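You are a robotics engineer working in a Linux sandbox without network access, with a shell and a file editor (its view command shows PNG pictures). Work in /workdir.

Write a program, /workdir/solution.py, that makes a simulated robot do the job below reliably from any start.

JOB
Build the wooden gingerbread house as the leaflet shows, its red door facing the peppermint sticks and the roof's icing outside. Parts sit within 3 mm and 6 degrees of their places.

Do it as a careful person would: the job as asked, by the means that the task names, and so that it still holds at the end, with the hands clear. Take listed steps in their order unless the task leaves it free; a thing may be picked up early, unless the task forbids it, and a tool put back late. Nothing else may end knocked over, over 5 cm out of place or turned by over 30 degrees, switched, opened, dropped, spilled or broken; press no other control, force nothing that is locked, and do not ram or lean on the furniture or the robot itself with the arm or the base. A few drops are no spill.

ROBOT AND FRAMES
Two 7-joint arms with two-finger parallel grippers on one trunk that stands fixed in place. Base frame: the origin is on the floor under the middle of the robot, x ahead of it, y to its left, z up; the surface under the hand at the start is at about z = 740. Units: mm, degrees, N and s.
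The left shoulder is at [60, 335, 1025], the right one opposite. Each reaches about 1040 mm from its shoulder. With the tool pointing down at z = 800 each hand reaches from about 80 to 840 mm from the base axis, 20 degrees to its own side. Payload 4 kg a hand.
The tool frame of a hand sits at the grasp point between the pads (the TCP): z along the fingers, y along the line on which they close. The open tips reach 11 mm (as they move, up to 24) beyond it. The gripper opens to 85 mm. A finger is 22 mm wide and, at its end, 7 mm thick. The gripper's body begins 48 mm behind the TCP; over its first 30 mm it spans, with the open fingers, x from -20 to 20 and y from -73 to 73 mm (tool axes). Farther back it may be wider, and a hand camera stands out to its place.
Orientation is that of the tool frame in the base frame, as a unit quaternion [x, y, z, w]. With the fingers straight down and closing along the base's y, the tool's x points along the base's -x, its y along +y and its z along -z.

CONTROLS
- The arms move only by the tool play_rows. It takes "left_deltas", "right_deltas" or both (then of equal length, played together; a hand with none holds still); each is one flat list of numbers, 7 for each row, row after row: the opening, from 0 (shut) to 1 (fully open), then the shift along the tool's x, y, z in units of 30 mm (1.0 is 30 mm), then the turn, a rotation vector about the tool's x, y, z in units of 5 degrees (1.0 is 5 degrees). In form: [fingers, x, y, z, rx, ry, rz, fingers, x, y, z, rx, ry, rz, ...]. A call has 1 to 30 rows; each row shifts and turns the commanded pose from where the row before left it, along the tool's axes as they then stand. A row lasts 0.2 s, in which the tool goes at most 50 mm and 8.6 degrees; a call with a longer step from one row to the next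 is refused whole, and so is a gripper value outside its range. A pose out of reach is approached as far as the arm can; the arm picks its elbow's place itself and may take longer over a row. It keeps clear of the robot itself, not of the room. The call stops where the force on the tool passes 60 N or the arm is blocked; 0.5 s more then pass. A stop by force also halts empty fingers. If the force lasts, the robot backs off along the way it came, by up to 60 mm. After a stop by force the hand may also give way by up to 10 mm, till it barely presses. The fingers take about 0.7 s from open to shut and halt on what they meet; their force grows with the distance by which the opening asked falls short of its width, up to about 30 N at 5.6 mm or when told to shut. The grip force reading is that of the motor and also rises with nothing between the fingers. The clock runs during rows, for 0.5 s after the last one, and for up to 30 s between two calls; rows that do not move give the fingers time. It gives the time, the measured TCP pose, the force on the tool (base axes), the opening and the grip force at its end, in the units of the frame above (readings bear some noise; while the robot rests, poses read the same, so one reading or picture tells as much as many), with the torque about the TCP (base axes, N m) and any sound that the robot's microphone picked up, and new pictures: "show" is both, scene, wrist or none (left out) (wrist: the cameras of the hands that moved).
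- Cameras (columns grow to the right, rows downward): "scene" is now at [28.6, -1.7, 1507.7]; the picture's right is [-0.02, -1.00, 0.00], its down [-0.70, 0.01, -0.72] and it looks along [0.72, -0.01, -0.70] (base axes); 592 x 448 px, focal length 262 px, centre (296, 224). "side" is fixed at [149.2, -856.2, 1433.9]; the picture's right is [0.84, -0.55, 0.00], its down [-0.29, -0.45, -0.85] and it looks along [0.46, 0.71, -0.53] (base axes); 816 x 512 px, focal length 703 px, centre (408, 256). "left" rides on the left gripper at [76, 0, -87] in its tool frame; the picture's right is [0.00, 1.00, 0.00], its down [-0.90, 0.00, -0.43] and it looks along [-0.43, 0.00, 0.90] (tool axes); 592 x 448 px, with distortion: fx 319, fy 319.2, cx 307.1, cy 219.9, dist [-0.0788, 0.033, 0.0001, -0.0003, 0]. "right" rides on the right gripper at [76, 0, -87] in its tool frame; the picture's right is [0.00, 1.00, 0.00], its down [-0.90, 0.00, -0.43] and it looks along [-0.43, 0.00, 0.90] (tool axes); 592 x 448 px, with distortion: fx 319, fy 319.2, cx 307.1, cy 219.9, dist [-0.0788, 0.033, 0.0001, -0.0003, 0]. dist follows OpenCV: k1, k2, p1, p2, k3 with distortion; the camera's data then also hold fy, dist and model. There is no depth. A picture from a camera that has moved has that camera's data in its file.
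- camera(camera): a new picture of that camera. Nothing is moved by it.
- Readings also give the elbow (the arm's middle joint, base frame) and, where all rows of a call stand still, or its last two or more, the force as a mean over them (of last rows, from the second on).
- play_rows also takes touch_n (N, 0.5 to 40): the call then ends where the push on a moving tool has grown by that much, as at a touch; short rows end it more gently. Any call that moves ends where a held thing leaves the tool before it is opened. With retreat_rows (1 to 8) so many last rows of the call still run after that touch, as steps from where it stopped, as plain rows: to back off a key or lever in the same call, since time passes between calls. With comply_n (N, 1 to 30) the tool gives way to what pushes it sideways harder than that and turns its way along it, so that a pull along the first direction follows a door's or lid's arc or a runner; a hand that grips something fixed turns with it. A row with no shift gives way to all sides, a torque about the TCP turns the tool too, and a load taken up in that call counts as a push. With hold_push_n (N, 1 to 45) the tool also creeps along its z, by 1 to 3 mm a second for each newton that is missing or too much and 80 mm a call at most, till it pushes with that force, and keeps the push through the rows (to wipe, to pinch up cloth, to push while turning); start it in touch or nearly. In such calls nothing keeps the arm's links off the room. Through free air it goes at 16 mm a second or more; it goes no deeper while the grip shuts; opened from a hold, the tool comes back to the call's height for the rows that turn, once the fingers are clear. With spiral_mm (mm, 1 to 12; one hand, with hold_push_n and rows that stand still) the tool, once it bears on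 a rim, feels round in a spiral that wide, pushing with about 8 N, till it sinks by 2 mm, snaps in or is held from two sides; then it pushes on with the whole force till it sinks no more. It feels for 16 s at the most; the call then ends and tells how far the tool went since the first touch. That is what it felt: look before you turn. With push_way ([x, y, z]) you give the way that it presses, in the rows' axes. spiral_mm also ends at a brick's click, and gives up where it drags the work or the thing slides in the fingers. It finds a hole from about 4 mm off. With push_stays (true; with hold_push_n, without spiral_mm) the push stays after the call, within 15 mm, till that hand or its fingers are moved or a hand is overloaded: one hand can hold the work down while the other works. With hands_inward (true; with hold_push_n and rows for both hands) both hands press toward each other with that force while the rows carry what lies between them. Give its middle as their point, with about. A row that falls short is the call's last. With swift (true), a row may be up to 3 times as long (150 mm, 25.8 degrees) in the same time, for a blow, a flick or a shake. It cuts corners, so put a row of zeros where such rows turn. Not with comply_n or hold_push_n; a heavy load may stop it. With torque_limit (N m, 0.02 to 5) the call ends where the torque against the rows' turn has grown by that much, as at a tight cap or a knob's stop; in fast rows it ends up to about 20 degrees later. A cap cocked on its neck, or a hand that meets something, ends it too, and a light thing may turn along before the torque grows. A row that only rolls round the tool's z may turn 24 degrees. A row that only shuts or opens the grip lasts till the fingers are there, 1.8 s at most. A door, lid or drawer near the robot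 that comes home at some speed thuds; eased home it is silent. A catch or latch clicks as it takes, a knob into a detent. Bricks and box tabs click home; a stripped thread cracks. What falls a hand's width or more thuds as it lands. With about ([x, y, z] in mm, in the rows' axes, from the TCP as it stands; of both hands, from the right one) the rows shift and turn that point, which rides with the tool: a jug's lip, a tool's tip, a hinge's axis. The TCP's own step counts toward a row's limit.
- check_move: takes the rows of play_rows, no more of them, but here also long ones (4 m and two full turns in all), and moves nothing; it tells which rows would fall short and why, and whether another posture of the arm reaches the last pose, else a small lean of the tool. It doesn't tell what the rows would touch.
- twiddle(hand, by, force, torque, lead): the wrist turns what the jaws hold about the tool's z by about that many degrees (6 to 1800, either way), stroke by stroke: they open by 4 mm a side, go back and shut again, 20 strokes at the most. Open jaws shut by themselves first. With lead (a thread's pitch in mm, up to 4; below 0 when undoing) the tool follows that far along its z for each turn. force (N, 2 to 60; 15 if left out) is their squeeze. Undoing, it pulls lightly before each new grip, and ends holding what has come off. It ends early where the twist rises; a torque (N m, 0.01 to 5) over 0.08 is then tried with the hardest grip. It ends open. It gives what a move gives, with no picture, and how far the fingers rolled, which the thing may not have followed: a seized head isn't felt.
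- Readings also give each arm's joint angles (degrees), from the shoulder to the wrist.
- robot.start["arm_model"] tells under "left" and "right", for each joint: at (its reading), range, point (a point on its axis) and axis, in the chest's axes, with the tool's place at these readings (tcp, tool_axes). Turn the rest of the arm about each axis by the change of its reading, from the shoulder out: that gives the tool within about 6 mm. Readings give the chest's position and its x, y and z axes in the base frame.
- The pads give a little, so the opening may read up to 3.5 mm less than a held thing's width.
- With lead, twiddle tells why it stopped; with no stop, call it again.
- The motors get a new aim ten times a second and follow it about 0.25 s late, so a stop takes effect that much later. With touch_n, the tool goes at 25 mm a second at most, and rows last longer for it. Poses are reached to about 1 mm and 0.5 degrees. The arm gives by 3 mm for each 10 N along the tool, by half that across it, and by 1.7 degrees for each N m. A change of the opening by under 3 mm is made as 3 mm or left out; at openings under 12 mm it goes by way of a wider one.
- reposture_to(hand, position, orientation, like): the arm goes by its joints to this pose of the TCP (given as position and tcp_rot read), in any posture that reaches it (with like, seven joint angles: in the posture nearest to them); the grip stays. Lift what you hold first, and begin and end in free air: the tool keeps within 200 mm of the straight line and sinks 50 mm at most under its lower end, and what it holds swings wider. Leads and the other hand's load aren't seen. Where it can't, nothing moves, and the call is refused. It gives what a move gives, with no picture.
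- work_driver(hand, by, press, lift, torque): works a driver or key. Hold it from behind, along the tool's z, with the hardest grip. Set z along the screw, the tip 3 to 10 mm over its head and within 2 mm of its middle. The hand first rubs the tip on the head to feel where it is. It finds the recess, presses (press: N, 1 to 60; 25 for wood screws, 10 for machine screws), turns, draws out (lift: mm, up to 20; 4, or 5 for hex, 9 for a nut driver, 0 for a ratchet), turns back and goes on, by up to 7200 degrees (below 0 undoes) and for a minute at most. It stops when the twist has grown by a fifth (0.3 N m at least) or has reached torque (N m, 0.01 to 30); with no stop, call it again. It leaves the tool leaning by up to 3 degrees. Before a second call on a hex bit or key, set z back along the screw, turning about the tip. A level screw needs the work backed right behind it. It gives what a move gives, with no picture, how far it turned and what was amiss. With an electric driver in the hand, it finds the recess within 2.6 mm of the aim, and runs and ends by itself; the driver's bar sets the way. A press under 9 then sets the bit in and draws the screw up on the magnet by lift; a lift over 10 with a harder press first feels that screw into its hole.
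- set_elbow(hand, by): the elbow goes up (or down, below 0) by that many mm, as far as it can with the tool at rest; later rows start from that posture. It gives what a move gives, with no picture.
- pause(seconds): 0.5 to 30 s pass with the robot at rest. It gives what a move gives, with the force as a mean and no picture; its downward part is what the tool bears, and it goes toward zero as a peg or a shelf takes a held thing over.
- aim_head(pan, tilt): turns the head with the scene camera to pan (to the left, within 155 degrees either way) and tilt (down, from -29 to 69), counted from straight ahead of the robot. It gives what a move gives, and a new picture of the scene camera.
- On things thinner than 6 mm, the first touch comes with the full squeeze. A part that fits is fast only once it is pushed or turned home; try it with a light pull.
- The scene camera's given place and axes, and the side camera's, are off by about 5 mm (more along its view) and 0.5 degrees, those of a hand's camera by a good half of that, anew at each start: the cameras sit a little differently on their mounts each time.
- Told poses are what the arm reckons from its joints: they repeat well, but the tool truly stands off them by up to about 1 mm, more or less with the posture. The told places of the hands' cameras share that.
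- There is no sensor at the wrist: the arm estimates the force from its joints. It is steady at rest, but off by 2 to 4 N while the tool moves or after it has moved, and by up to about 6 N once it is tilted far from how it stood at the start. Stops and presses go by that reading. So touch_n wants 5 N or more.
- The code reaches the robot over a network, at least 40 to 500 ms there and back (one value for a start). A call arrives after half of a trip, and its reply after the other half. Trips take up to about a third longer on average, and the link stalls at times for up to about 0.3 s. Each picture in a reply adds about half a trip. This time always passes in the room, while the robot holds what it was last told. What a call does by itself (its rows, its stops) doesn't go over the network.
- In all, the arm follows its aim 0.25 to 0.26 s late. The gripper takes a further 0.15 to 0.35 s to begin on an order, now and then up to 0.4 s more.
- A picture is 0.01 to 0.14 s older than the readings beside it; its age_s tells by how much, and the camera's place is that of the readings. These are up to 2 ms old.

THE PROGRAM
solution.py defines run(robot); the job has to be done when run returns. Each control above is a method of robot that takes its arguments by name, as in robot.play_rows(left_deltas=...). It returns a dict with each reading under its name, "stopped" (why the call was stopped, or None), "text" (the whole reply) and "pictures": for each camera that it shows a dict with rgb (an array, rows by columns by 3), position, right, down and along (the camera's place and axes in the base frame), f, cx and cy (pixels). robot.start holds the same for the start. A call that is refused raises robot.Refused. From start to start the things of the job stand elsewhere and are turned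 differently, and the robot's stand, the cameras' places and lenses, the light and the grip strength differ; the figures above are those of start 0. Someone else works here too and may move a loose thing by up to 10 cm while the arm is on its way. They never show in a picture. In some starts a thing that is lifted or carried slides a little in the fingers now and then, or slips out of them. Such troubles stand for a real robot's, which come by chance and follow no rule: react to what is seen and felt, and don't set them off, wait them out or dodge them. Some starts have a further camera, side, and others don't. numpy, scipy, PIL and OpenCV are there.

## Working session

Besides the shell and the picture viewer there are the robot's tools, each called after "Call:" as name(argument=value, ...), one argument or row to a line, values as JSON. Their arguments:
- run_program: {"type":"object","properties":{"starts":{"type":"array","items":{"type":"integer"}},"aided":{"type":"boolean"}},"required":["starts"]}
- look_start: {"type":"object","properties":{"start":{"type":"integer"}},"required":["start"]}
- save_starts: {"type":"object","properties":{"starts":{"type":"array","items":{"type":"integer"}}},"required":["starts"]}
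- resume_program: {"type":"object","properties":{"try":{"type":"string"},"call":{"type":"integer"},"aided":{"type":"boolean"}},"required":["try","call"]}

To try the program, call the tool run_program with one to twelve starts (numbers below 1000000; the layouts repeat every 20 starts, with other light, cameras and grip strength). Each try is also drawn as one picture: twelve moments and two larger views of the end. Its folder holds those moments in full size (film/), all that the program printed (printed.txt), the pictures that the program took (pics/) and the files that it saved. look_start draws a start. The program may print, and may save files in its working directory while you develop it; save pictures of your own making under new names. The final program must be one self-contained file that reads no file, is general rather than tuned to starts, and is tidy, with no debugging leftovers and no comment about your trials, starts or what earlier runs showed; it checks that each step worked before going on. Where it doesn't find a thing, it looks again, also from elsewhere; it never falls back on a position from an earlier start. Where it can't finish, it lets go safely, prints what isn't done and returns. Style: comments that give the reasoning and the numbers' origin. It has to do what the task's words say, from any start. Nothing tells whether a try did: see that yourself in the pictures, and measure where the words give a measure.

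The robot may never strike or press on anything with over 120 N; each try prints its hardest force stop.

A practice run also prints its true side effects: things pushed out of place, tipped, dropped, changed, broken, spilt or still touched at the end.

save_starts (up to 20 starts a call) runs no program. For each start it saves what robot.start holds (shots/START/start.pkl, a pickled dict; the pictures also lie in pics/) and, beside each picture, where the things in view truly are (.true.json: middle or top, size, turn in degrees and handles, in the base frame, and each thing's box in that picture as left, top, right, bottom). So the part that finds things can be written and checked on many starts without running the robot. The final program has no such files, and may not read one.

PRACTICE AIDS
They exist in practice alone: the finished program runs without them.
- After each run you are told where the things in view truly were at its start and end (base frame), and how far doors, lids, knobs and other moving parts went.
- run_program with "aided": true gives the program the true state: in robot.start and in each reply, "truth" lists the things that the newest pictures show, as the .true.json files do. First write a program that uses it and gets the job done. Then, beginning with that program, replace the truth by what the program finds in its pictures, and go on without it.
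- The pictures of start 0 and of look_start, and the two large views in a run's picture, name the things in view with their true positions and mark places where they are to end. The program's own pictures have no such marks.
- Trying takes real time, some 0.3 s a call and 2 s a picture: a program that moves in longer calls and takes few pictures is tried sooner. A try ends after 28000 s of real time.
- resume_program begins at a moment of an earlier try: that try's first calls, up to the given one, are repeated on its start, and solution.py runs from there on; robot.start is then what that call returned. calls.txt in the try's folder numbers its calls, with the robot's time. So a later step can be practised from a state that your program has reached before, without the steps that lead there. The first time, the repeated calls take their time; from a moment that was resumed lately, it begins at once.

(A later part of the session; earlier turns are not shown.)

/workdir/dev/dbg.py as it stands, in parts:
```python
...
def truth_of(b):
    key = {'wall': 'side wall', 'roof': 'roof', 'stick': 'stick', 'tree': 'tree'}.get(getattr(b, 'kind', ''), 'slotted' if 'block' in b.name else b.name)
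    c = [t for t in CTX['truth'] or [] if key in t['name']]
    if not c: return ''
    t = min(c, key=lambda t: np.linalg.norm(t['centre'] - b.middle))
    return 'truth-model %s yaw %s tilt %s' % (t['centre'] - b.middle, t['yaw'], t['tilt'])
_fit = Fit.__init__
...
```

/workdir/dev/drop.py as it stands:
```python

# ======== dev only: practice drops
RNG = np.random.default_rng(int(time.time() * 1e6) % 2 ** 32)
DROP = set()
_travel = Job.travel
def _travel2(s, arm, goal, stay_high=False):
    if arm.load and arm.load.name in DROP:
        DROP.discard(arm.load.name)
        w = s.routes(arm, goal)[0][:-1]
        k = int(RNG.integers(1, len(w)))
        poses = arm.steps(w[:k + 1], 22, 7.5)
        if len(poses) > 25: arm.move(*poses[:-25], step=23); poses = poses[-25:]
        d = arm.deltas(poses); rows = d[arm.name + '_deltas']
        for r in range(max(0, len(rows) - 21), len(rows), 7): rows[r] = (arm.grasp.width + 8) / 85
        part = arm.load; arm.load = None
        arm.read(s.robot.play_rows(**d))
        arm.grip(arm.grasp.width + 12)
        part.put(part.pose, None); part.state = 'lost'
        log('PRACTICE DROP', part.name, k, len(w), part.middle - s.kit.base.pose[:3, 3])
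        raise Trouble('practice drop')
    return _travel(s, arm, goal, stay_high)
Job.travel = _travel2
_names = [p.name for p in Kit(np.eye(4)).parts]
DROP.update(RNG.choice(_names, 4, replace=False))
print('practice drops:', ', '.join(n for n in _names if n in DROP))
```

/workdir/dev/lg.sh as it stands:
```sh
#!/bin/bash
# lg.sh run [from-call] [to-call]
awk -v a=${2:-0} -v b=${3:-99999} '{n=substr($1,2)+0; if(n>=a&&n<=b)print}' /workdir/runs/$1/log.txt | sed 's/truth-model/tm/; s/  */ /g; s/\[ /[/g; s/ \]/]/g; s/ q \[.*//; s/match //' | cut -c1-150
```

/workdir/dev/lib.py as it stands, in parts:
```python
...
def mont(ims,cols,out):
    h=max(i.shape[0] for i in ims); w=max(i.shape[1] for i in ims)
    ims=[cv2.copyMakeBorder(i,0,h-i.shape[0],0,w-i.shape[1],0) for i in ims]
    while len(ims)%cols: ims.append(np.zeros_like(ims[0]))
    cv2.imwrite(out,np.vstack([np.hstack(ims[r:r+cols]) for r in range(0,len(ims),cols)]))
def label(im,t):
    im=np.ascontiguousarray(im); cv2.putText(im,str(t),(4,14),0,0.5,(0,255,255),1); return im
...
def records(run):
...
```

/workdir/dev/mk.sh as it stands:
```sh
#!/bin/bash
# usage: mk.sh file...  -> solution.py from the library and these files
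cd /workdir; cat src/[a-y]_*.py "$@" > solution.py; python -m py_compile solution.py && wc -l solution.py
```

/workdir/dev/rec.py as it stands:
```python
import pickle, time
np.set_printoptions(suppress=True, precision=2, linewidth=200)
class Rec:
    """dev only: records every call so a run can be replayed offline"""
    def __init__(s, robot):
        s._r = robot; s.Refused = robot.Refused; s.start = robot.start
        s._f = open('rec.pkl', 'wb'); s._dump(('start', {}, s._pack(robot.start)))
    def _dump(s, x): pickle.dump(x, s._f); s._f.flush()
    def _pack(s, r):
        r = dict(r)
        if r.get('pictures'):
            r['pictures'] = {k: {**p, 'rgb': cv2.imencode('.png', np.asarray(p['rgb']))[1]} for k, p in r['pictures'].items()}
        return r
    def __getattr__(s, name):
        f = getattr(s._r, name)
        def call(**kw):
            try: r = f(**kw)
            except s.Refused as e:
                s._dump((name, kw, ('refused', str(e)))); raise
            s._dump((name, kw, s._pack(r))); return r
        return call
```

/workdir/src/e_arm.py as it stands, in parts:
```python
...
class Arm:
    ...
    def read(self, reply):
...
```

View /tmp/a.png

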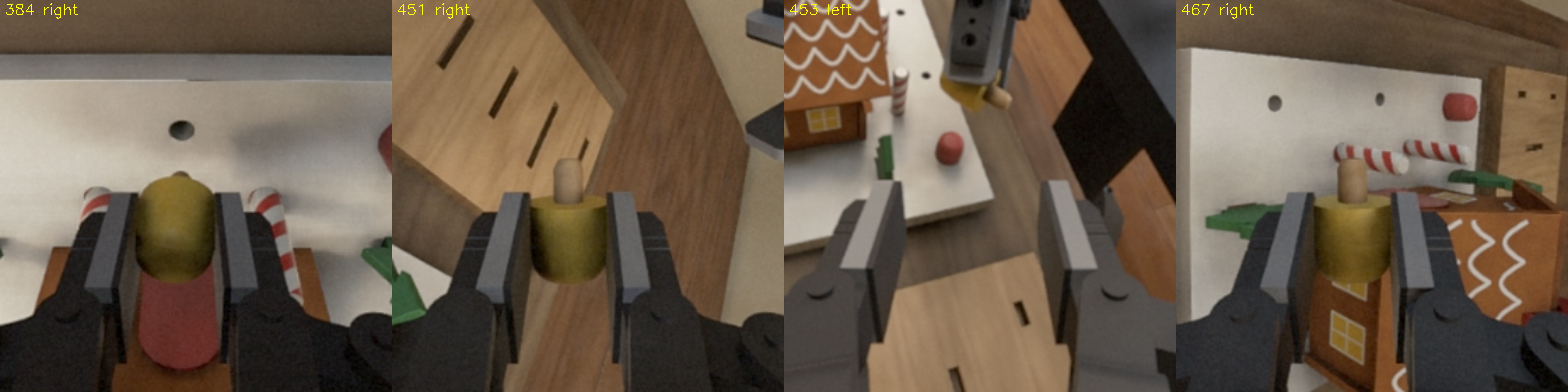

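```bash
cd /workdir && dev/mk.sh dev/rec.py dev/dbg.py dev/drop.py
```

```text
2211 solution.py
```

Call:
run_program(
  starts=[122,125,126,128,133,139],
  aided=true,
)

```text
start 122: the program ran to its end; ended at 1145 s after 739 calls; force stops 0; side effects: none; picture: runs/027_start122/film.png
truly, at the start (base frame, mm): door gable middle [462.0, 200.0, 825.0], turned -90.0 degrees; window gable middle [514.0, 200.0, 825.0], turned -90.0 degrees; side wall panel middle [414.0, 200.0, 799.0], turned -90.0 degrees; side wall panel middle [364.0, 200.0, 799.0], turned -90.0 degrees; roof panel middle [517.0, -300.0, 801.0], turned -90.0 degrees; roof panel middle [467.0, -300.0, 801.0], turned -90.0 degrees; chimney middle [404.0, -300.0, 792.0], turned -90.0 degrees; fir tree middle [309.0, 240.0, 802.0], turned -90.0 degrees; fir tree middle [309.0, 160.0, 802.0], turned -90.0 degrees; peppermint stick middle [364.0, -245.0, 790.0], turned -90.0 degrees; peppermint stick middle [364.0, -355.0, 790.0], turned -90.0 degrees; red gumdrop middle [309.0, -355.0, 777.0], turned -90.0 degrees; yellow gumdrop middle [309.0, -245.0, 777.0], turned -90.0 degrees; green gumdrop middle [309.0, -300.0, 777.0], turned -90.0 degrees; slotted block middle [409.0, 200.0, 763.0], turned -90.0 degrees; snow base middle [399.0, -50.0, 764.0], turned -90.0 degrees
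truly, at the end (base frame, mm): door gable middle [383.0, -50.0, 827.0], turned -90.0 degrees; window gable middle [474.0, -50.0, 827.0], turned -90.0 degrees; side wall panel middle [429.0, -100.0, 801.0], turned -180.0 degrees; side wall panel middle [429.0, 0.0, 801.0], turned 180.0 degrees; roof panel middle [429.0, -17.0, 865.0], turned -180.0 degrees; roof panel middle [430.0, -83.0, 865.0], turned 0.0 degrees; chimney middle [429.0, -50.0, 902.0], turned -90.0 degrees; fir tree middle [377.0, -148.0, 804.0], turned -90.0 degrees; fir tree middle [377.0, 48.0, 804.0], turned -90.0 degrees; peppermint stick middle [352.0, -17.0, 792.0], turned -127.0 degrees; peppermint stick middle [352.0, -82.0, 792.0], turned 0.0 degrees; red gumdrop middle [323.0, 30.0, 779.0], turned -30.0 degrees; yellow gumdrop middle [319.0, -50.0, 779.0], turned 0.0 degrees; green gumdrop middle [323.0, -130.0, 779.0], turned 15.0 degrees; slotted block middle [409.0, -300.0, 763.0], turned -90.0 degrees; slotted block middle [409.0, 200.0, 763.0], turned -90.0 degrees
practice drops: right roof panel, left roof panel, chimney, left stick
practice drop; trying again
practice drop; trying again
practice drop; trying again
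practice drop; trying again
The house is built.
time 1145 calls 739

start 125: the program ran to its end; ended at 1321 s after 769 calls; force stops 0; side effects: none; picture: runs/027_start125/film.png
truly, at the start (base frame, mm): door gable middle [512.0, 300.0, 825.0], turned -90.0 degrees; window gable middle [564.0, 300.0, 825.0], turned -90.0 degrees; side wall panel middle [464.0, 300.0, 799.0], turned -90.0 degrees; side wall panel middle [414.0, 300.0, 799.0], turned -90.0 degrees; roof panel middle [567.0, -200.0, 801.0], turned -90.0 degrees; roof panel middle [517.0, -200.0, 801.0], turned -90.0 degrees; chimney middle [454.0, -200.0, 792.0], turned -90.0 degrees; fir tree middle [359.0, 340.0, 802.0], turned -90.0 degrees; fir tree middle [359.0, 260.0, 802.0], turned -90.0 degrees; peppermint stick middle [414.0, -145.0, 790.0], turned -90.0 degrees; peppermint stick middle [414.0, -255.0, 790.0], turned -90.0 degrees; red gumdrop middle [359.0, -255.0, 777.0], turned -90.0 degrees; yellow gumdrop middle [359.0, -145.0, 777.0], turned -90.0 degrees; green gumdrop middle [359.0, -200.0, 777.0], turned -90.0 degrees; slotted block middle [459.0, -200.0, 763.0], turned -90.0 degrees; snow base middle [449.0, 50.0, 764.0], turned -90.0 degrees
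truly, at the end (base frame, mm): door gable middle [432.0, 50.0, 827.0], turned -90.0 degrees; window gable middle [524.0, 50.0, 827.0], turned -90.0 degrees; side wall panel middle [479.0, 0.0, 801.0], turned 0.0 degrees; side wall panel middle [479.0, 100.0, 801.0], turned -180.0 degrees; roof panel middle [479.0, 83.0, 865.0], turned 180.0 degrees; roof panel middle [479.0, 17.0, 865.0], turned 0.0 degrees; chimney middle [479.0, 50.0, 902.0], turned -90.0 degrees; fir tree middle [427.0, -48.0, 804.0], turned -90.0 degrees; fir tree middle [427.0, 148.0, 804.0], turned -90.0 degrees; peppermint stick middle [402.0, 82.0, 792.0], turned 0.0 degrees; peppermint stick middle [402.0, 18.0, 792.0], turned 0.0 degrees; red gumdrop middle [373.0, 131.0, 779.0], turned -29.0 degrees; yellow gumdrop middle [369.0, 50.0, 779.0], turned 0.0 degrees; green gumdrop middle [373.0, -30.0, 779.0], turned 15.0 degrees; slotted block middle [459.0, 300.0, 763.0], turned -90.0 degrees; slotted block middle [458.0, -200.0, 763.0], turned -90.0 degrees
practice drops: door gable, right wall, left tree, right tree
practice drop; trying again
practice drop; trying again
practice drop; trying again
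practice drop; trying again
The house is built.
time 1321 calls 769

start 126: the program ran to its end; ended at 1354 s after 843 calls; force stops 0; side effects: none; picture: runs/027_start126/film.png
truly, at the start (base frame, mm): door gable middle [512.0, 300.0, 825.0], turned -90.0 degrees; window gable middle [564.0, 300.0, 825.0], turned -90.0 degrees; side wall panel middle [464.0, 300.0, 799.0], turned -90.0 degrees; side wall panel middle [414.0, 300.0, 799.0], turned -90.0 degrees; roof panel middle [567.0, -200.0, 801.0], turned -90.0 degrees; roof panel middle [517.0, -200.0, 801.0], turned -90.0 degrees; chimney middle [454.0, -200.0, 792.0], turned -90.0 degrees; fir tree middle [359.0, 340.0, 802.0], turned -90.0 degrees; fir tree middle [359.0, 260.0, 802.0], turned -90.0 degrees; peppermint stick middle [414.0, -145.0, 790.0], turned -90.0 degrees; peppermint stick middle [414.0, -255.0, 790.0], turned -90.0 degrees; red gumdrop middle [359.0, -255.0, 777.0], turned -90.0 degrees; yellow gumdrop middle [359.0, -145.0, 777.0], turned -90.0 degrees; green gumdrop middle [359.0, -200.0, 777.0], turned -90.0 degrees; slotted block middle [459.0, 300.0, 763.0], turned -90.0 degrees; snow base middle [449.0, 50.0, 764.0], turned -90.0 degrees
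truly, at the end (base frame, mm): door gable middle [436.0, 52.0, 827.0], turned -91.0 degrees; window gable middle [528.0, 50.0, 827.0], turned -91.0 degrees; side wall panel middle [481.0, 1.0, 801.0], turned 179.0 degrees; side wall panel middle [484.0, 101.0, 801.0], turned 179.0 degrees; roof panel middle [484.0, 84.0, 865.0], turned 179.0 degrees; roof panel middle [482.0, 18.0, 865.0], turned -1.0 degrees; chimney middle [483.0, 51.0, 902.0], turned -91.0 degrees; fir tree middle [429.0, -45.0, 804.0], turned -91.0 degrees; fir tree middle [433.0, 151.0, 804.0], turned -91.0 degrees; peppermint stick middle [407.0, 85.0, 792.0], turned -1.0 degrees; peppermint stick middle [405.0, 21.0, 792.0], turned -2.0 degrees; red gumdrop middle [379.0, 133.0, 779.0], turned -31.0 degrees; yellow gumdrop middle [373.0, 54.0, 779.0], turned 0.0 degrees; green gumdrop middle [375.0, -26.0, 779.0], turned 80.0 degrees; slotted block middle [459.0, 300.0, 763.0], turned -90.0 degrees; slotted block middle [459.0, -200.0, 763.0], turned -90.0 degrees
practice drops: door gable, left wall, chimney, green gumdrop
practice drop; trying again
practice drop; trying again
practice drop; trying again
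practice drop; trying again
The house is built.
time 1354 calls 843

start 128: the program ran to its end; ended at 1347 s after 715 calls; force stops 0; side effects: none; picture: runs/027_start128/film.png
truly, at the start (base frame, mm): door gable middle [512.0, 250.0, 825.0], turned -90.0 degrees; window gable middle [564.0, 250.0, 825.0], turned -90.0 degrees; side wall panel middle [464.0, 250.0, 799.0], turned -90.0 degrees; side wall panel middle [414.0, 250.0, 799.0], turned -90.0 degrees; roof panel middle [567.0, -250.0, 801.0], turned -90.0 degrees; roof panel middle [517.0, -250.0, 801.0], turned -90.0 degrees; chimney middle [454.0, -250.0, 792.0], turned -90.0 degrees; fir tree middle [359.0, 290.0, 802.0], turned -90.0 degrees; fir tree middle [359.0, 210.0, 802.0], turned -90.0 degrees; peppermint stick middle [414.0, -195.0, 790.0], turned -90.0 degrees; peppermint stick middle [414.0, -305.0, 790.0], turned -90.0 degrees; red gumdrop middle [359.0, -305.0, 777.0], turned -90.0 degrees; yellow gumdrop middle [359.0, -195.0, 777.0], turned -90.0 degrees; green gumdrop middle [359.0, -250.0, 777.0], turned -90.0 degrees; slotted block middle [459.0, -250.0, 763.0], turned -90.0 degrees; slotted block middle [459.0, 250.0, 763.0], turned -90.0 degrees
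truly, at the end (base frame, mm): door gable middle [432.0, 0.0, 827.0], turned -90.0 degrees; window gable middle [524.0, 0.0, 827.0], turned -89.0 degrees; side wall panel middle [480.0, -20.0, 777.0], turned -83.0 degrees; side wall panel middle [414.0, 250.0, 799.0], turned -90.0 degrees; roof panel middle [567.0, -250.0, 801.0], turned -90.0 degrees; roof panel middle [517.0, -250.0, 801.0], turned -90.0 degrees; chimney middle [454.0, -250.0, 792.0], turned -90.0 degrees; fir tree middle [359.0, 290.0, 802.0], turned -90.0 degrees; fir tree middle [359.0, 210.0, 802.0], turned -90.0 degrees; peppermint stick middle [414.0, -195.0, 790.0], turned -90.0 degrees; peppermint stick middle [414.0, -305.0, 790.0], turned -90.0 degrees; red gumdrop middle [359.0, -305.0, 777.0], turned -90.0 degrees; yellow gumdrop middle [359.0, -195.0, 777.0], turned -90.0 degrees; green gumdrop middle [359.0, -250.0, 777.0], turned -90.0 degrees; slotted block middle [459.0, 250.0, 763.0], turned -90.0 degrees; slotted block middle [459.0, -250.0, 763.0], turned -90.0 degrees
practice drops: window gable, right wall, left roof panel, right tree
practice drop; trying again
practice drop; trying again
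the right wall had to be moved clear; trying again
the right wall had to be moved clear; trying again
the right wall had to be moved clear; trying again
the right wall had to be moved clear; trying again
the right wall had to be moved clear; trying again
the right wall had to be moved clear; trying again
the right wall had to be moved clear; trying again
the right wall had to be moved clear; trying again
the right wall had to be moved clear; trying again
the right wall had to be moved clear; trying again
the right wall had to be moved clear; trying again
the right wall had to be moved clear; trying again
the right wall had to be moved clear; trying again
the right wall had to be moved clear; trying again
the right wall had to be moved clear; trying again
the right wall had to be moved clear; trying again
Not finished: the right wall gave trouble too often. Not done: right wall, left wall, right roof panel, left roof panel, chimney, left stick, right stick, left tree, right tree, red gumdrop, yellow gumdrop, green gumdrop.
time 1347 calls 715

start 133: the program ran to its end; ended at 1260 s after 754 calls; force stops 0; side effects: none; picture: runs/027_start133/film.png
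truly, at the start (base frame, mm): door gable middle [462.0, 250.0, 825.0], turned -90.0 degrees; window gable middle [514.0, 250.0, 825.0], turned -90.0 degrees; side wall panel middle [414.0, 250.0, 799.0], turned -90.0 degrees; side wall panel middle [364.0, 250.0, 799.0], turned -90.0 degrees; roof panel middle [517.0, -250.0, 801.0], turned -90.0 degrees; roof panel middle [467.0, -250.0, 801.0], turned -90.0 degrees; chimney middle [404.0, -250.0, 792.0], turned -90.0 degrees; fir tree middle [309.0, 290.0, 802.0], turned -90.0 degrees; fir tree middle [309.0, 210.0, 802.0], turned -90.0 degrees; peppermint stick middle [364.0, -195.0, 790.0], turned -90.0 degrees; peppermint stick middle [364.0, -305.0, 790.0], turned -90.0 degrees; red gumdrop middle [309.0, -305.0, 777.0], turned -90.0 degrees; yellow gumdrop middle [309.0, -195.0, 777.0], turned -90.0 degrees; green gumdrop middle [309.0, -250.0, 777.0], turned -90.0 degrees; slotted block middle [409.0, -250.0, 763.0], turned -90.0 degrees; gingerbread house leaflet middle [745.0, -282.0, 873.0], turned -81.0 degrees
truly, at the end (base frame, mm): door gable middle [383.0, 0.0, 827.0], turned -90.0 degrees; window gable middle [474.0, 0.0, 827.0], turned -90.0 degrees; side wall panel middle [429.0, -50.0, 801.0], turned -180.0 degrees; side wall panel middle [429.0, 51.0, 801.0], turned 0.0 degrees; roof panel middle [430.0, 33.0, 865.0], turned 180.0 degrees; roof panel middle [429.0, -33.0, 865.0], turned 0.0 degrees; chimney middle [429.0, 0.0, 902.0], turned -90.0 degrees; fir tree middle [377.0, -98.0, 804.0], turned -90.0 degrees; fir tree middle [377.0, 98.0, 804.0], turned -90.0 degrees; peppermint stick middle [352.0, 33.0, 792.0], turned 0.0 degrees; peppermint stick middle [352.0, -32.0, 792.0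], turned 0.0 degrees; red gumdrop middle [323.0, 80.0, 779.0], turned 132.0 degrees; yellow gumdrop middle [319.0, 1.0, 779.0], turned 0.0 degrees; green gumdrop middle [323.0, -80.0, 779.0], turned 79.0 degrees; slotted block middle [409.0, -250.0, 763.0], turned -90.0 degrees; slotted block middle [409.0, 250.0, 763.0], turned -90.0 degrees
practice drops: window gable, left wall, red gumdrop, green gumdrop
practice drop; trying again
the hands cannot meet to pass the window gable; trying again
practice drop; trying again
practice drop; trying again
practice drop; trying again
The house is built.
time 1260 calls 754

start 139: the program ran to its end; ended at 1249 s after 772 calls; force stops 1, the hardest at 64 N; side effects: house red drop is still touched; picture: runs/027_start139/film.png
truly, at the start (base frame, mm): door gable middle [462.0, 150.0, 825.0], turned -90.0 degrees; window gable middle [514.0, 150.0, 825.0], turned -90.0 degrees; side wall panel middle [414.0, 150.0, 799.0], turned -90.0 degrees; side wall panel middle [364.0, 150.0, 799.0], turned -90.0 degrees; roof panel middle [517.0, -350.0, 801.0], turned -90.0 degrees; roof panel middle [467.0, -350.0, 801.0], turned -90.0 degrees; chimney middle [404.0, -350.0, 792.0], turned -90.0 degrees; fir tree middle [309.0, 190.0, 802.0], turned -90.0 degrees; fir tree middle [309.0, 110.0, 802.0], turned -90.0 degrees; peppermint stick middle [364.0, -295.0, 790.0], turned -90.0 degrees; peppermint stick middle [364.0, -405.0, 790.0], turned -90.0 degrees; red gumdrop middle [309.0, -405.0, 777.0], turned -90.0 degrees; yellow gumdrop middle [309.0, -295.0, 777.0], turned -90.0 degrees; green gumdrop middle [309.0, -350.0, 777.0], turned -90.0 degrees; snow base middle [399.0, -100.0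, 764.0], turned -90.0 degrees; slotted block middle [409.0, 150.0, 763.0], turned -90.0 degrees
truly, at the end (base frame, mm): door gable middle [378.0, -100.0, 827.0], turned -90.0 degrees; window gable middle [478.0, -100.0, 827.0], turned -90.0 degrees; side wall panel middle [429.0, -150.0, 801.0], turned 180.0 degrees; side wall panel middle [429.0, -50.0, 801.0], turned 180.0 degrees; roof panel middle [437.0, -68.0, 865.0], turned -180.0 degrees; roof panel middle [433.0, -133.0, 865.0], turned 0.0 degrees; chimney middle [466.0, -45.0, 875.0], turned 90.0 degrees; fir tree middle [377.0, -198.0, 804.0], turned -90.0 degrees; fir tree middle [377.0, -2.0, 804.0], turned -90.0 degrees; peppermint stick middle [352.0, -68.0, 792.0], turned -1.0 degrees; peppermint stick middle [352.0, -132.0, 792.0], turned 18.0 degrees; red gumdrop middle [509.0, -316.0, 858.0], turned 91.0 degrees; yellow gumdrop middle [309.0, -296.0, 777.0], turned -90.0 degrees; green gumdrop middle [309.0, -352.0, 777.0], turned -90.0 degrees; slotted block middle [409.0, -351.0, 763.0], turned -90.0 degrees; gingerbread house leaflet middle [745.0, -375.0, 873.0], turned -88.0 degrees
practice drops: left stick, right stick, left tree, red gumdrop
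practice drop; trying again
practice drop; trying again
practice drop; trying again
practice drop; trying again
stopped in row 9 (left hand): the force on the tool passed its limit at 64 N (the readings are from after the stop); the commanded pose is now the measured one; trying again
the red gumdrop is not seen in the fingers; trying again
the red gumdrop is not seen in the fingers; trying again
the left hand fell short of its aim; trying again
stopped in row 17 (right hand): the arm was blocked (forearm on something outside); the commanded pose is now the measured one; trying again
stopped in row 16 (right hand): the arm was blocked; the commanded pose is now the measured one; trying again
stopped in row 16 (right hand): the arm was blocked (forearm on something outside); the commanded pose is now the measured one; trying again
stopped in row 16 (right hand): the arm was blocked (forearm on something outside); the commanded pose is now the measured one; trying again
stopped in row 17 (right hand): the arm was blocked (forearm on something outside); the commanded pose is now the measured one; trying again
stopped in row 16 (right hand): the arm was blocked (forearm on something outside); the commanded pose is now the measured one; trying again
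stopped in row 16 (right hand): the arm was blocked (forearm on something outside); the commanded pose is now the measured one; trying again
stopped in row 17 (right hand): the arm was blocked (forearm on something outside); the commanded pose is now the measured one; trying again
stopped in row 16 (right hand): the arm was blocked (forearm on something outside); the commanded pose is now the measured one; trying again
stopped in row 15 (right hand): the arm was blocked (forearm on something outside); the commanded pose is now the measured one; trying again
stopped in row 16 (right hand): the arm was blocked (forearm on something outside); the commanded pose is now the measured one; trying again
stopped in row 17 (right hand): the arm was blocked (forearm on something outside); the commanded pose is now the measured one; trying again
Not finished: the red gumdrop gave trouble too often. Not done: red gumdrop, yellow gumdrop, green gumdrop.
time 1249 calls 772
```

```bash
cd /workdir && n=$(grep "PRACTICE DROP red" runs/027_start139/log.txt | sed 's/^\[\([0-9]*\) .*/\1/'); echo $n; awk -v a=$n '{n=substr($1,2)+0; if(n>=a)print}' runs/027_start139/log.txt | grep -v "fit \|best " | sed 's/  */ /g; s/\[ /[/g; s/ \]/]/g; s/ err \[[^]]*\]//; s/\(\.[0-9]\)[0-9]/\1/g' | cut -c1-170 | awk '/GRASP/{p=1} p' | head -64
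```

```text
587
[629 994] GRASP w 22/40 tip [-5. -2. 0.] yaw -50 lean [-5. -4.] 
[629 994] take right red gumdrop
[630 995] move right at [357.9 -289.3 844.8] 0.2 w 39.1 q [-10 21 -29 132 31 31 86]
[631 997] move right 10 at [360.1 -291.4 809.1] 0.4 w 39.1 q [-5 26 -22 134 39 24 79]
[632 999] move right 10 at [360.6 -292.0 800.3] 0.3 w 39.1 q [-2 27 -19 135 42 22 76]
[633 1000] move right at [360.6 -292.1 800.4] 0.1 w 21.7 q [-2 27 -19 135 42 22 76]
[634 1002] move right at [359.5 -290.1 822.5] 0.1 w 21.7 q [-6 24 -24 134 37 26 80]
[634 1002] hand_over right
[638 1010] move right at [349.7 -247.0 933.7] 0.2 w 21.7 q [-36 22 -13 126 -43 61 -23]
[640 1015] move left at [346.7 -147.7 1003.0] 0.3 w 36.0 q [4 29 -53 109 -22 17 -35]
[644 1018] ELBOW left 3 13 raised 0 gaps [207.1 197.1] [4.3 29.3 -53.2 109.4 -21.9 17. -34.8]
[646 1026] ELBOW left 10 10 raised 1 gaps [126.3 215.6] [-10.9 54.4 -67.7 115.2 -72.4 10.3 40.3]
[647 1028] STOPPED stopped in row 9 (left hand): the force on the tool passed its limit at 64 N (the readings are from after the stop); the commanded pose is now the meas
[648 1030] ELBOW left 2 2 raised 1 gaps [129.2 93.5] [-8.5 86.3 -55.6 91.8 -56. 60.3 59.4]
[649 1031] move left at [414.6 -78.2 954.7] 0.5 w 36.0 q [-14 86 -52 90 -52 66 57]
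[649 1031] TROUBLE in hand_over stopped in row 9 (left hand): the force on the tool passed its limit at 64 N (the readings are from after the stop); the commanded pose is
[649 1031] ELBOW left 1 9 raised 0 gaps [93.7 50.0] [-13.5 86.3 -52.1 90.3 -51.7 65.8 56.9]
[650 1032] ELBOW left 1 9 raised 0 gaps [88.8 50.0] [-14.2 86. -52.1 91.5 -51.7 65.6 57.3]
[651 1033] ELBOW left 1 8 raised 0 gaps [86.0 50.0] [-14.6 86. -52. 92. -51.6 65.5 57.6]
[652 1034] ELBOW left 1 8 raised 0 gaps [83.9 50.1] [-14.9 85.8 -52. 92.8 -51.6 65.3 58.]
[653 1035] ELBOW left 1 7 raised 0 gaps [81.8 50.0] [-15.2 85.8 -52. 93.4 -51.6 65.1 58.3]
[654 1036] ELBOW left 1 6 raised 0 gaps [77. 50.1] [-15.9 85.6 -52.1 94.7 -51.9 64.5 59.]
[656 1038] ELBOW left 5 5 raised 1 gaps [116.0 95.2] [-10.7 78.9 -40.5 95.6 -61.3 74.2 65.7]
[657 1040] move left at [372.5 -35.7 964.3] 0.1 w 36.0 q [-14 78 -40 102 -60 74 69]
[657 1040] SIDESTEP left [-42.1 42.5 9.6] None
[658 1040] ELBOW left 1 25 raised 0 gaps [94.1 177.6] [-13.9 77.7 -40.1 101.6 -60.4 73.5 68.7]
[659 1041] ELBOW left 1 24 raised 0 gaps [90.5 177.5] [-14.7 73.6 -41.9 103.4 -62.1 73.3 66.6]
[660 1042] ELBOW left 1 23 raised 0 gaps [87.4 177.4] [-15.5 69.8 -43.7 105. -63.9 73.2 64.5]
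[661 1043] ELBOW left 1 22 raised 0 gaps [83.3 177.3] [-16.6 65.8 -45.6 106.3 -66.1 73.2 62.2]
[663 1045] ELBOW left 21 21 raised 1 gaps [133.8 198.7] [-9.8 56.4 -34. 106.4 -73.9 85.1 62.6]
[664 1050] move left at [431.9 209.2 1014.4] 0.1 w 36.0 q [2 14 -20 97 5 70 66]
[666 1056] move right at [428.3 -410.4 1013.3] 0.3 w 21.7 q [-40 14 -35 99 9 69 93]
[667 1058] hand_over right
[670 1064] move right at [504.3 -120.3 969.5] 0.0 w 21.7 q [-44 66 -50 107 -54 53 53]
[673 1072] move left at [437.3 14.7 1010.4] 0.5 w 36.0 q [-10 45 -15 123 -90 76 -42]
[678 1080] move left at [435.1 74.6 1013.6] 0.2 w 36.0 q [-17 44 -12 123 -81 81 -44]
[678 1080] TROUBLE in hand_over the red gumdrop is not seen in the fingers
[681 1088] move left at [430.2 209.0 1013.2] 0.3 w 36.0 q [0 14 -22 98 5 69 66]
[681 1088] hand_over right
[682 1088] CHECK left hand would fall short: row 5, 6, 7 (row 5: joint 4 at its end (1 is at the shoulder); short by 36.0 mm and 14.0 degrees; another posture of the arm 
[684 1088] CHECK right hand would fall short: row 9 (row 9: joint 4 at its end (1 is at the shoulder); short by 18.0 mm and 4.0 degrees; no clear posture reaches the last
[685 1088] CHECK right hand would fall short: row 9 (row 9: joint 4 at its end (1 is at the shoulder); short by 18.0 mm and 4.0 degrees; no clear posture reaches the last
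[686 1088] CHECK right hand would fall short: row 9 (row 9: joint 4 at its end (1 is at the shoulder); short by 21.0 mm and 4.0 degrees; no clear posture reaches the last
[687 1088] CHECK right hand would fall short: row 8, 9 (row 8: joint 4 at its end (1 is at the shoulder); short by 4.0 mm and 1.0 degrees; no clear posture reaches the la
[688 1088] CHECK right hand would fall short: row 8, 9 (row 8: joint 4 at its end (1 is at the shoulder); short by 8.0 mm and 2.0 degrees; no clear posture reaches the la
[691 1093] move right at [396.3 -229.3 926.3] 0.2 w 21.7 q [-59 83 -37 110 -42 74 47]
[694 1102] move left at [347.2 -125.8 1030.0] 0.3 w 36.0 q [15 23 -22 124 -103 43 -82]
[699 1110] move left at [346.4 -70.5 1055.1] 0.1 w 36.0 q [7 16 -20 127 -92 50 -90]
[699 1110] TROUBLE in hand_over the red gumdrop is not seen in the fingers
[702 1118] move left at [430.1 210.0 1013.5] 0.1 w 36.0 q [-1 14 -23 98 6 69 66]
[702 1118] hand_over right
[704 1118] CHECK right hand would fall short: row 8 (row 8: joint 4 at its end (1 is at the shoulder); short by 17.0 mm and 4.0 degrees; no clear posture reaches the last
[705 1118] CHECK right hand would fall short: row 7, 8 (row 7: joint 4 at its end (1 is at the shoulder); short by 4.0 mm and 1.0 degrees; no clear posture reaches the la
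[706 1118] CHECK right hand would fall short: row 7, 8 (row 7: joint 4 at its end (1 is at the shoulder); short by 10.0 mm and 1.0 degrees; no clear posture reaches the l
[707 1118] CHECK right hand would fall short: row 8 (row 8: joint 4 at its end (1 is at the shoulder); short by 16.0 mm and 4.0 degrees; no clear posture reaches the last
[708 1118] CHECK right hand would fall short: row 8 (row 8: joint 4 at its end (1 is at the shoulder); short by 16.0 mm and 3.0 degrees; no clear posture reaches the last
[711 1121] move right at [396.4 -230.5 926.2] 0.2 w 21.7 q [-59 83 -37 110 -42 74 47]
[714 1130] move left at [347.7 -125.3 1031.0] 0.1 w 36.0 q [14 23 -23 124 -103 43 -82]
[720 1141] TROUBLE in hand_over the left hand fell short of its aim
[721 1141] CHECK left hand would fall short: row 4, 5, 6, 7 (row 4: joint 7 at its end (1 is at the shoulder); short by 72.0 mm and 25.0 degrees; another posture of the a
[722 1142] move left at [300.1 -155.2 1052.8] 0.0 w 36.0 q [105 23 48 142 -174 55 -56]
[723 1153] set_down right
[725 1156] move right at [508.1 -330.8 934.9] 0.0 w 21.7 q [-55 83 -38 81 -43 93 28]
[726 1160] STOPPED stopped in row 17 (right hand): the arm was blocked (forearm on something outside); the commanded pose is now the measured one
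```

View /workdir/runs/027_start139/film.png

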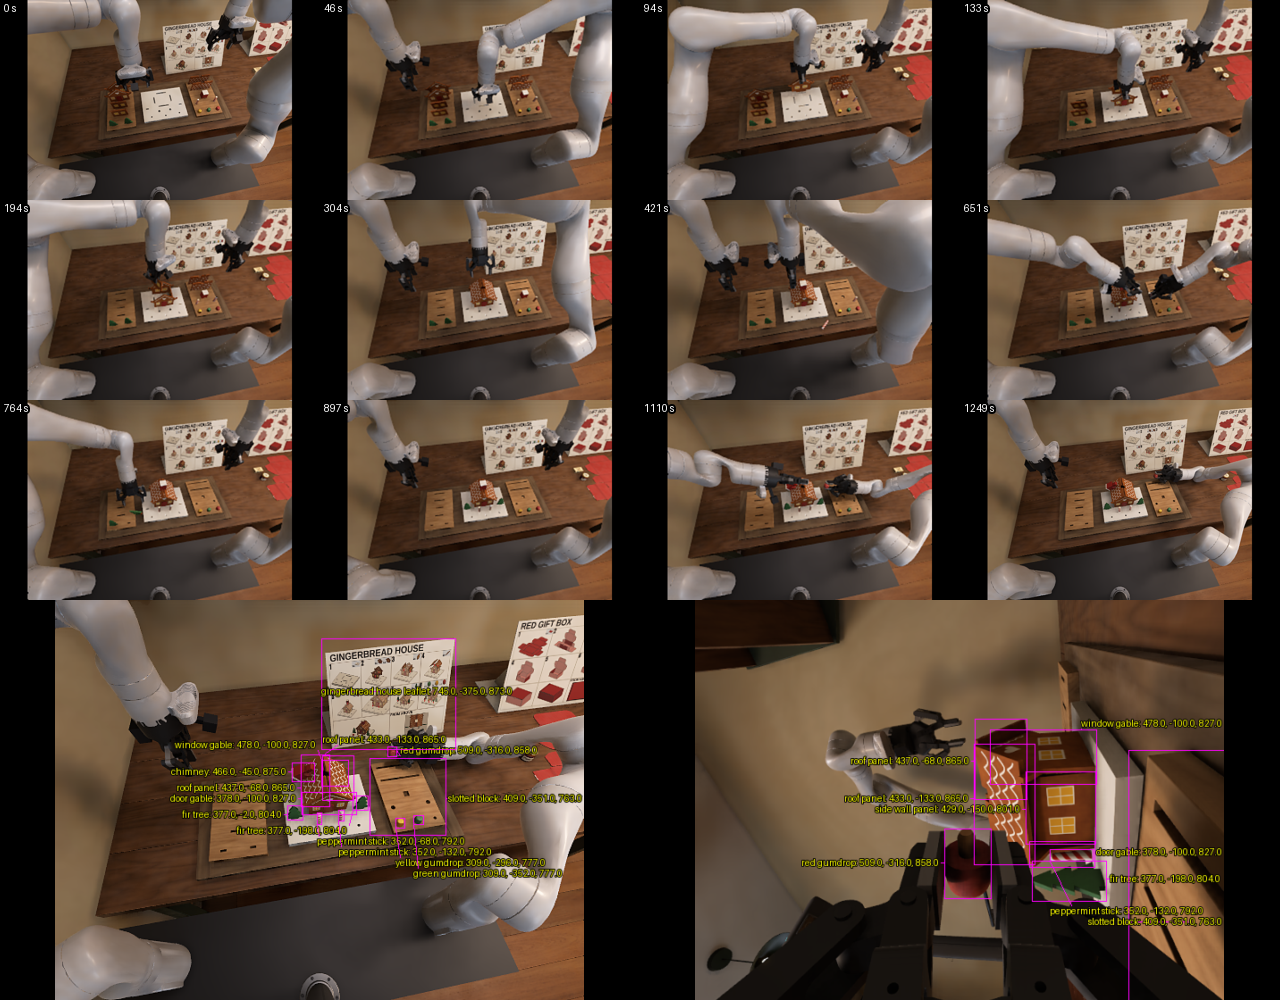

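```bash
cd /workdir && dev/lg.sh 027_start139 620 645 | grep "fit \|best " | cut -c1-130; dev/lg.sh 027_start139 674 699 | grep "fit \|best " | cut -c1-130;  python - <<'E'
exec(open('/workdir/dev/lib.py').read())
R=records('027_start139'); ims=[]
cs=[i for i,(n,k,r) in enumerate(R) if n=='camera' and 626<i<680]
print(cs)
for c in cs[:5]:
    for cam,p in R[c][2]['pictures'].items(): ims.append(label(cv2.resize((255*(p['rgb'][90:370,170:450,::-1]/255.)**.7).astype(np.uint8),None,fx=1.1,fy=1.1),f'{c} {cam}'))
mont(ims,5,'/tmp/a.png')
E
sed -n '/^def best_fit/,$p' src/c_vision.py
```

```text
[625 982] fit snow base 1.00 n 414 [0.46 -0.23 0.27 -0. -0. -0.] tm [-0.89 0.25 -0.72] yaw -90.0 tilt 0
[625 982] fit window gable 0.96 n 346 [-0.13 -0.5 -0.47 0.1 -0.09 -0.05] tm [-0.72 0.92 0.7] yaw -90.0 tilt 0
[625 982] fit door gable 0.82 n 410 [-0.1 -0.07 0. -0.02 -0.29 -0.09] tm [-1.24 0.23 0.29] yaw -90.0 tilt 0
[625 982] fit right roof panel 0.89 n 770 [-0.52 0.12 0.21 0.24 -0.22 -0.23] tm [-0.61 0.29 -0.37] yaw 0.0 tilt 50
[625 982] fit left roof panel 0.95 n 1339 [-0.08 0.57 0.69 0.05 -0.29 -0.03] tm [-0.48 0.91 -0.3] yaw 180.0 tilt 50
[625 982] fit chimney 0.88 n 345 [-0.37 -0.17 -0.91 0.45 0.38 -0.58] tm [-0.43 0.42 0.93] yaw -90.0 tilt 0
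[625 982] fit left stick 0.75 n 118 [0.22 0.47 0.87 0.69 1.14 -1.19] tm [-0.88 0.6 -0.29] yaw -1.0 tilt 180
[625 982] fit right stick 0.82 n 112 [0.51 -0.3 0.55 0.52 -1.05 -1.17] tm [-0.77 0.68 -0.01] yaw 18.0 tilt 0
[625 982] fit left tree 0.97 n 156 [-0.49 -0.28 0.07 -0.09 0.03 -0.29] tm [-0.66 0.44 0.64] yaw -90.0 tilt 0
[625 982] fit right tree 0.92 n 137 [-0.27 0.22 -0.05 -0.08 -0.38 0.3] tm [-0.31 -0.07 0.64] yaw -90.0 tilt 0
[629 994] fit red gumdrop 0.82 n 89 [0.06 -0.21 0.08 0.03 0.04 0.15] tm [-0.68 1.05 0.5] yaw 28.0 tilt 86
[644 1018] best red gumdrop 0.39 n 124 at [348.24 -230.99 922.4] tilt 49 tm [-0.24 -0.01 0.6] yaw 109.0 tilt 49
[644 1018] best red gumdrop 0.55 n 49 at [368.68 -187.22 973.47] tilt 129 tm [-20.68 -43.78 -50.47] yaw 109.0 tilt 49
[644 1018] best red gumdrop 0.54 n 48 at [368.49 -187.32 973.43] tilt 129 tm [-20.49 -43.68 -50.43] yaw 109.0 tilt 49
[677 1074] best red gumdrop 0.04 n 50 at [439.96 -100.47 1004.88] tilt 77 tm [60.04 -0.53 -36.88] yaw 84.0 tilt 91
[677 1074] best red gumdrop 0.06 n 32 at [412.64 -128.64 974.98] tilt 90 tm [87.36 27.64 -6.98] yaw 84.0 tilt 91
[677 1074] best red gumdrop 0.06 n 32 at [412.65 -128.64 974.97] tilt 90 tm [87.35 27.64 -6.97] yaw 84.0 tilt 91
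[698 1104] best red gumdrop 0.16 n 49 at [348.41 -228.91 982.8] tilt 58 tm [44.59 16.91 -48.8] yaw 90.0 tilt 71
[698 1104] best red gumdrop 0.41 n 58 at [296.56 -257.09 957.19] tilt 76 tm [96.44 45.09 -23.19] yaw 90.0 tilt 71
[698 1104] best red gumdrop 0.41 n 56 at [296.57 -255.25 958.61] tilt 83 tm [96.43 43.25 -24.61] yaw 90.0 tilt 71
[629, 642, 644, 675, 677]
def best_fit(part, views, scene, guesses):
    """Fits the part from each guessed pose that is unlike those before, and leaves it where most edges match."""
    fits, tried = [], []
    for T in guesses:
        turns = (0, 180) if part.kind == 'stick' else part.turns
        if len(tried) < 25 and not any(mm < 12 and degrees < 15 for U in tried for yaw in turns
                                       for mm, degrees in [apart(T @ turn(z=yaw), U)]):
            tried.append(T)
            part.put(T, part.parent)
            fit = Fit(part, views, scene, (3, 3, 3, 5, 5, 5), T @ pose(part.shape.middle), reaches=(10, 6, 3))
            # No two parts can fill the same room.
            skin = apply(part.pose, part.shape.skin[0][:400])
            inside = sum((body.shape.heights(apply(inverse(body.pose), skin)) < -1).mean()
                         for body in scene if isinstance(body, Part) and body is not part)
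            fits.append((fit.count * (fit.match - 0.45 - 3 * inside), fit, part.pose))
    _, fit, T = max(fits, key=lambda entry: entry[0])
    part.put(T, part.parent)
    return fit


def locate(part, views, scene, cells, guesses=()):
    """Puts the part where the views show it, among these points or at a guessed pose, and gives the fit."""
    others = [body for body in scene if body is not part]
    best_fit(part, views, others + [part], [*guesses, *Search(part, views, others, cells).poses()])
    middle = pose(part.shape.middle * (0, 1, 1))
    flips = (turn(), turn(x=180), turn(y=180), turn(z=180))
    return best_fit(part, views, others + [part], [part.pose @ middle @ flip @ inverse(middle) for flip in flips])
```

View /tmp/a.png

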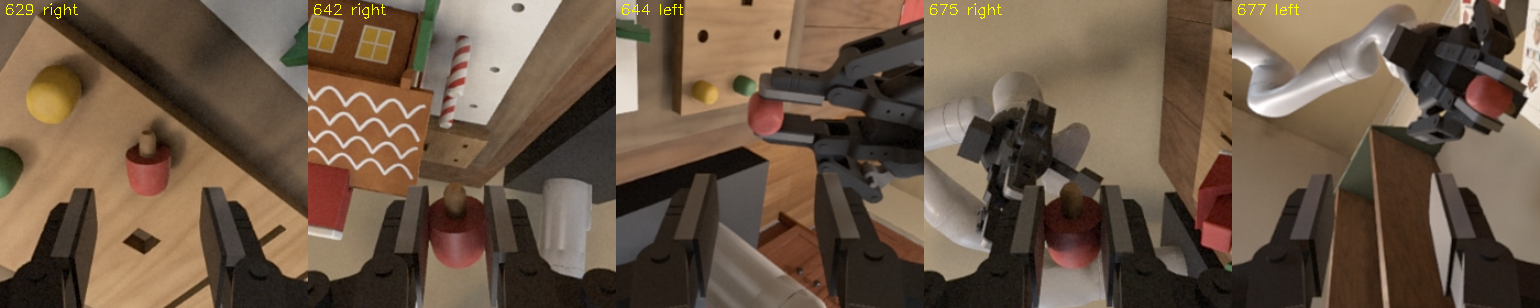

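```bash
cd /workdir && n=$(grep "PRACTICE DROP right wall" runs/027_start128/log.txt | sed 's/^\[\([0-9]*\) .*/\1/'); echo $n; awk -v a=$n '{n=substr($1,2)+0; if(n>=a)print}' runs/027_start128/log.txt | grep -A8 "^\[[0-9 ]*\] poke\|-> poke True" | grep "move left [0-9]\|move right [0-9]" | sed 's/  */ /g; s/\[ /[/g; s/ \]/]/g; s/ w .*//; s/\(\.[0-9]\)[0-9]/\1/g' | uniq | head -14;  awk -v a=$n '{n=substr($1,2)+0; if(n>=a)print}' runs/027_start128/log.txt | grep -B1 "> look_closely" | grep best | sed 's/  */ /g; s/\(\.[0-9]\)[0-9]/\1/g; s/best right wall match//; s/truth-model/tm/' | head -9; python - <<'E'
import glob,cv2,numpy as np
fs=sorted(glob.glob('/workdir/runs/027_start128/pics/*.png'))
ims=[cv2.imread(f)[30:380,110:500] for f in (fs[-3],fs[-2],fs[-1])]
cv2.imwrite('/tmp/a.png',np.hstack([(255*(i/255.)**.7).astype(np.uint8) for i in ims]))
E
grep -n "^def wall" -A10 src/b_models.py; grep -n "^def gripper" -B3 -A32 src/b_models.py
```

```text
173
[237 393] move left 10 at [420.1 -0.0 897.6] err [0.5 -0.2 0.0] 0.3
[246 414] move right 5 TOUCH at [481.4 -55.1 803.7] err [0.1 0.4 4.1] 0.2
[248 422] move right 25 at [481.5 -145.1 801.0] err [-0.0 -0.0 -0.1] 0.2
[277 474] move right 5 TOUCH at [480.4 -60.3 803.6] err [0.7 -0.7 3.6] 0.3
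[279 482] move right 25 at [480.7 -149.8 800.9] err [0.1 0.4 -0.1] 0.1
[308 537] move right 5 TOUCH at [479.8 -59.6 803.7] err [-0.1 0.0 3.9] 0.1
[310 545] move right 25 at [480.2 -149.3 801.0] err [0.2 0.2 -0.1] 0.2
[339 594] move right 5 TOUCH at [480.6 -59.7 803.7] err [0.3 0.0 3.6] 0.1
[341 602] move right 25 at [481.0 -149.0 801.2] err [0.3 0.6 0.0] 0.0
[370 657] move right 5 TOUCH at [480.3 -59.5 803.8] err [-0.2 0.3 3.9] 0.3
[371 662] move right 25 at [480.8 -119.8 801.1] err [0.4 -0.3 -0.1] 0.2
[400 711] move right 5 TOUCH at [480.1 -60.2 803.4] err [-0.5 -0.1 3.6] 0.0
[402 719] move right 25 at [480.1 -150.3 801.0] err [-0.1 -0.1 0.1] 0.0
[431 778] move right 5 TOUCH at [481.1 -59.3 803.5] err [0.2 0.5 3.5] 0.3
[195 319]  0.9 n 551 at [481.0 -17.5 776.7] tilt 90 tm [-0.0 -0.5 0.2] yaw -86.0 tilt 90
[219 357] best door gable match 0.8 n 1095 at [426.9 0.6 826.3] tilt 6 tm [ 0.0 -0.6 0.6] yaw -90.0 tilt 6
[273 457]  0.9 n 669 at [480.0 -19.1 777.3 ] tilt 90 tm [-0.0 -0.8 -0.3 ] yaw -83.0 tilt 90
[304 517]  0.9 n 678 at [480.1 -19.2 777.0] tilt 90 tm [-0.1 -0.7 -0.0] yaw -83.0 tilt 90
[335 580]  0.9 n 670 at [480.3 -19.3 777.3] tilt 90 tm [-0.3 -0.6 -0.3] yaw -83.0 tilt 90
[366 637]  0.9 n 670 at [480.5 -19.4 777.2] tilt 90 tm [-0.5 -0.5 -0.2] yaw -83.0 tilt 90
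[396 697]  0.9 n 538 at [480.5 -19.6 776.9] tilt 90 tm [-0.5 -0.3 0.0] yaw -83.0 tilt 90
[427 754]  0.9 n 679 at [480.6 -19.5 777.2] tilt 90 tm [-0.6 -0.4 -0.2] yaw -83.0 tilt 90
[458 821]  0.9 n 679 at [480.6 -19.5 777.0] tilt 90 tm [-0.6 -0.4 -0.0] yaw -83.0 tilt 90
219:def wall():
220-    return Shape([tab(44), prism('ginger', rectangle(-40.9, 40.9, 0, 66))],
221-                 [Print(0, x, *windows(6.9, 29.3, 19.1, 46.6)) for x in (-3, 3)])
222-
223-
224-def tree():
225-    tiers = ((22.7, 6.2, 9.1, 28.3), (17.7, 28.3, 6.2, 48.4), (12.7, 48.4, 0.2, 71.3))
226-    return Shape([tab(16), prism('fir', rectangle(-11.8, 11.8, 0, 6.2))]
227-                 + [prism('fir', [(-a, low), (a, low), (b, high), (-b, high)]) for a, low, b, high in tiers], spacing=1)
228-
229-
287-
288-
289-@functools.lru_cache(maxsize=None)
290:def gripper(opening):
291-    """The hand in the tool's frame: pads and finger links, then palm, wrist and camera."""
292-    y, tip = opening / 2, finger_tip(opening)
293-    knuckle = vec(y + 7.5, tip - 44.5)
294-    heel = knuckle + (18, -6.5)
295-    crank = vec(30.6, -83.8)
296-    swing = np.radians(46) * (1 - opening / 85)
297-    crank_end = crank + 31.8 * vec(np.cos(swing - 0.13), np.sin(swing - 0.13))
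298-    pieces = [(rectangle(y, y + 6.5, tip - 37.5, tip), 11),
299-              (rectangle(y + 6.5, y + 10.5, tip - 37.5, tip - 8), 8),
300-              ([(y + 1.5, tip - 37.5), (y + 10.5, tip - 30), heel + (6, 3), heel + (3, -6), (y + 1.5, tip - 50)], 13.5),
301-              link(vec(13.2, -77.8), knuckle, 12, 39), link(crank_end, heel, 12, 27), link(crank, crank_end, 14, 27)]
302-    solids = [prism('hand', np.array(outline, float) * (side, 1), -half, half)
303-              for outline, half in pieces for side in (1, -1)]
304-    solids += [box('hand', (-16, 16), (-24, 24), (-100, -49)), box('hand', (-30, 30), (-38, 38), (-100, -75)),
305-               turned('hand', (39, -135), (39, -97), sides=10), turned('hand', (48, -340), (48, -135), sides=10),
306-               box('hand', (-57, -33), (-15, 15), (-122, -80)), box('hand', (30, 83), (-47, 47), (-160, -133)),
307-               box('hand', (63, 98), (-15, 15), (-118, -88))]
308-    return Shape(solids, spacing=1)
309-
310-
311-@functools.lru_cache(maxsize=None)
312-def knuckles(opening):
313-    """The hand without its two fingers' ends; this much of it is modelled only to some 4 mm."""
314-    return Shape(gripper(opening).solids[4:])
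315-
316-
317-class Body:
318-    """A shape that stands somewhere, on its own or on (or in the hand of) another body."""
319-
320-    def __init__(self, name, shape, local, parent=None):
321-        self.name, self.shape, self.local, self.parent = name, shape, local, parent
322-
```

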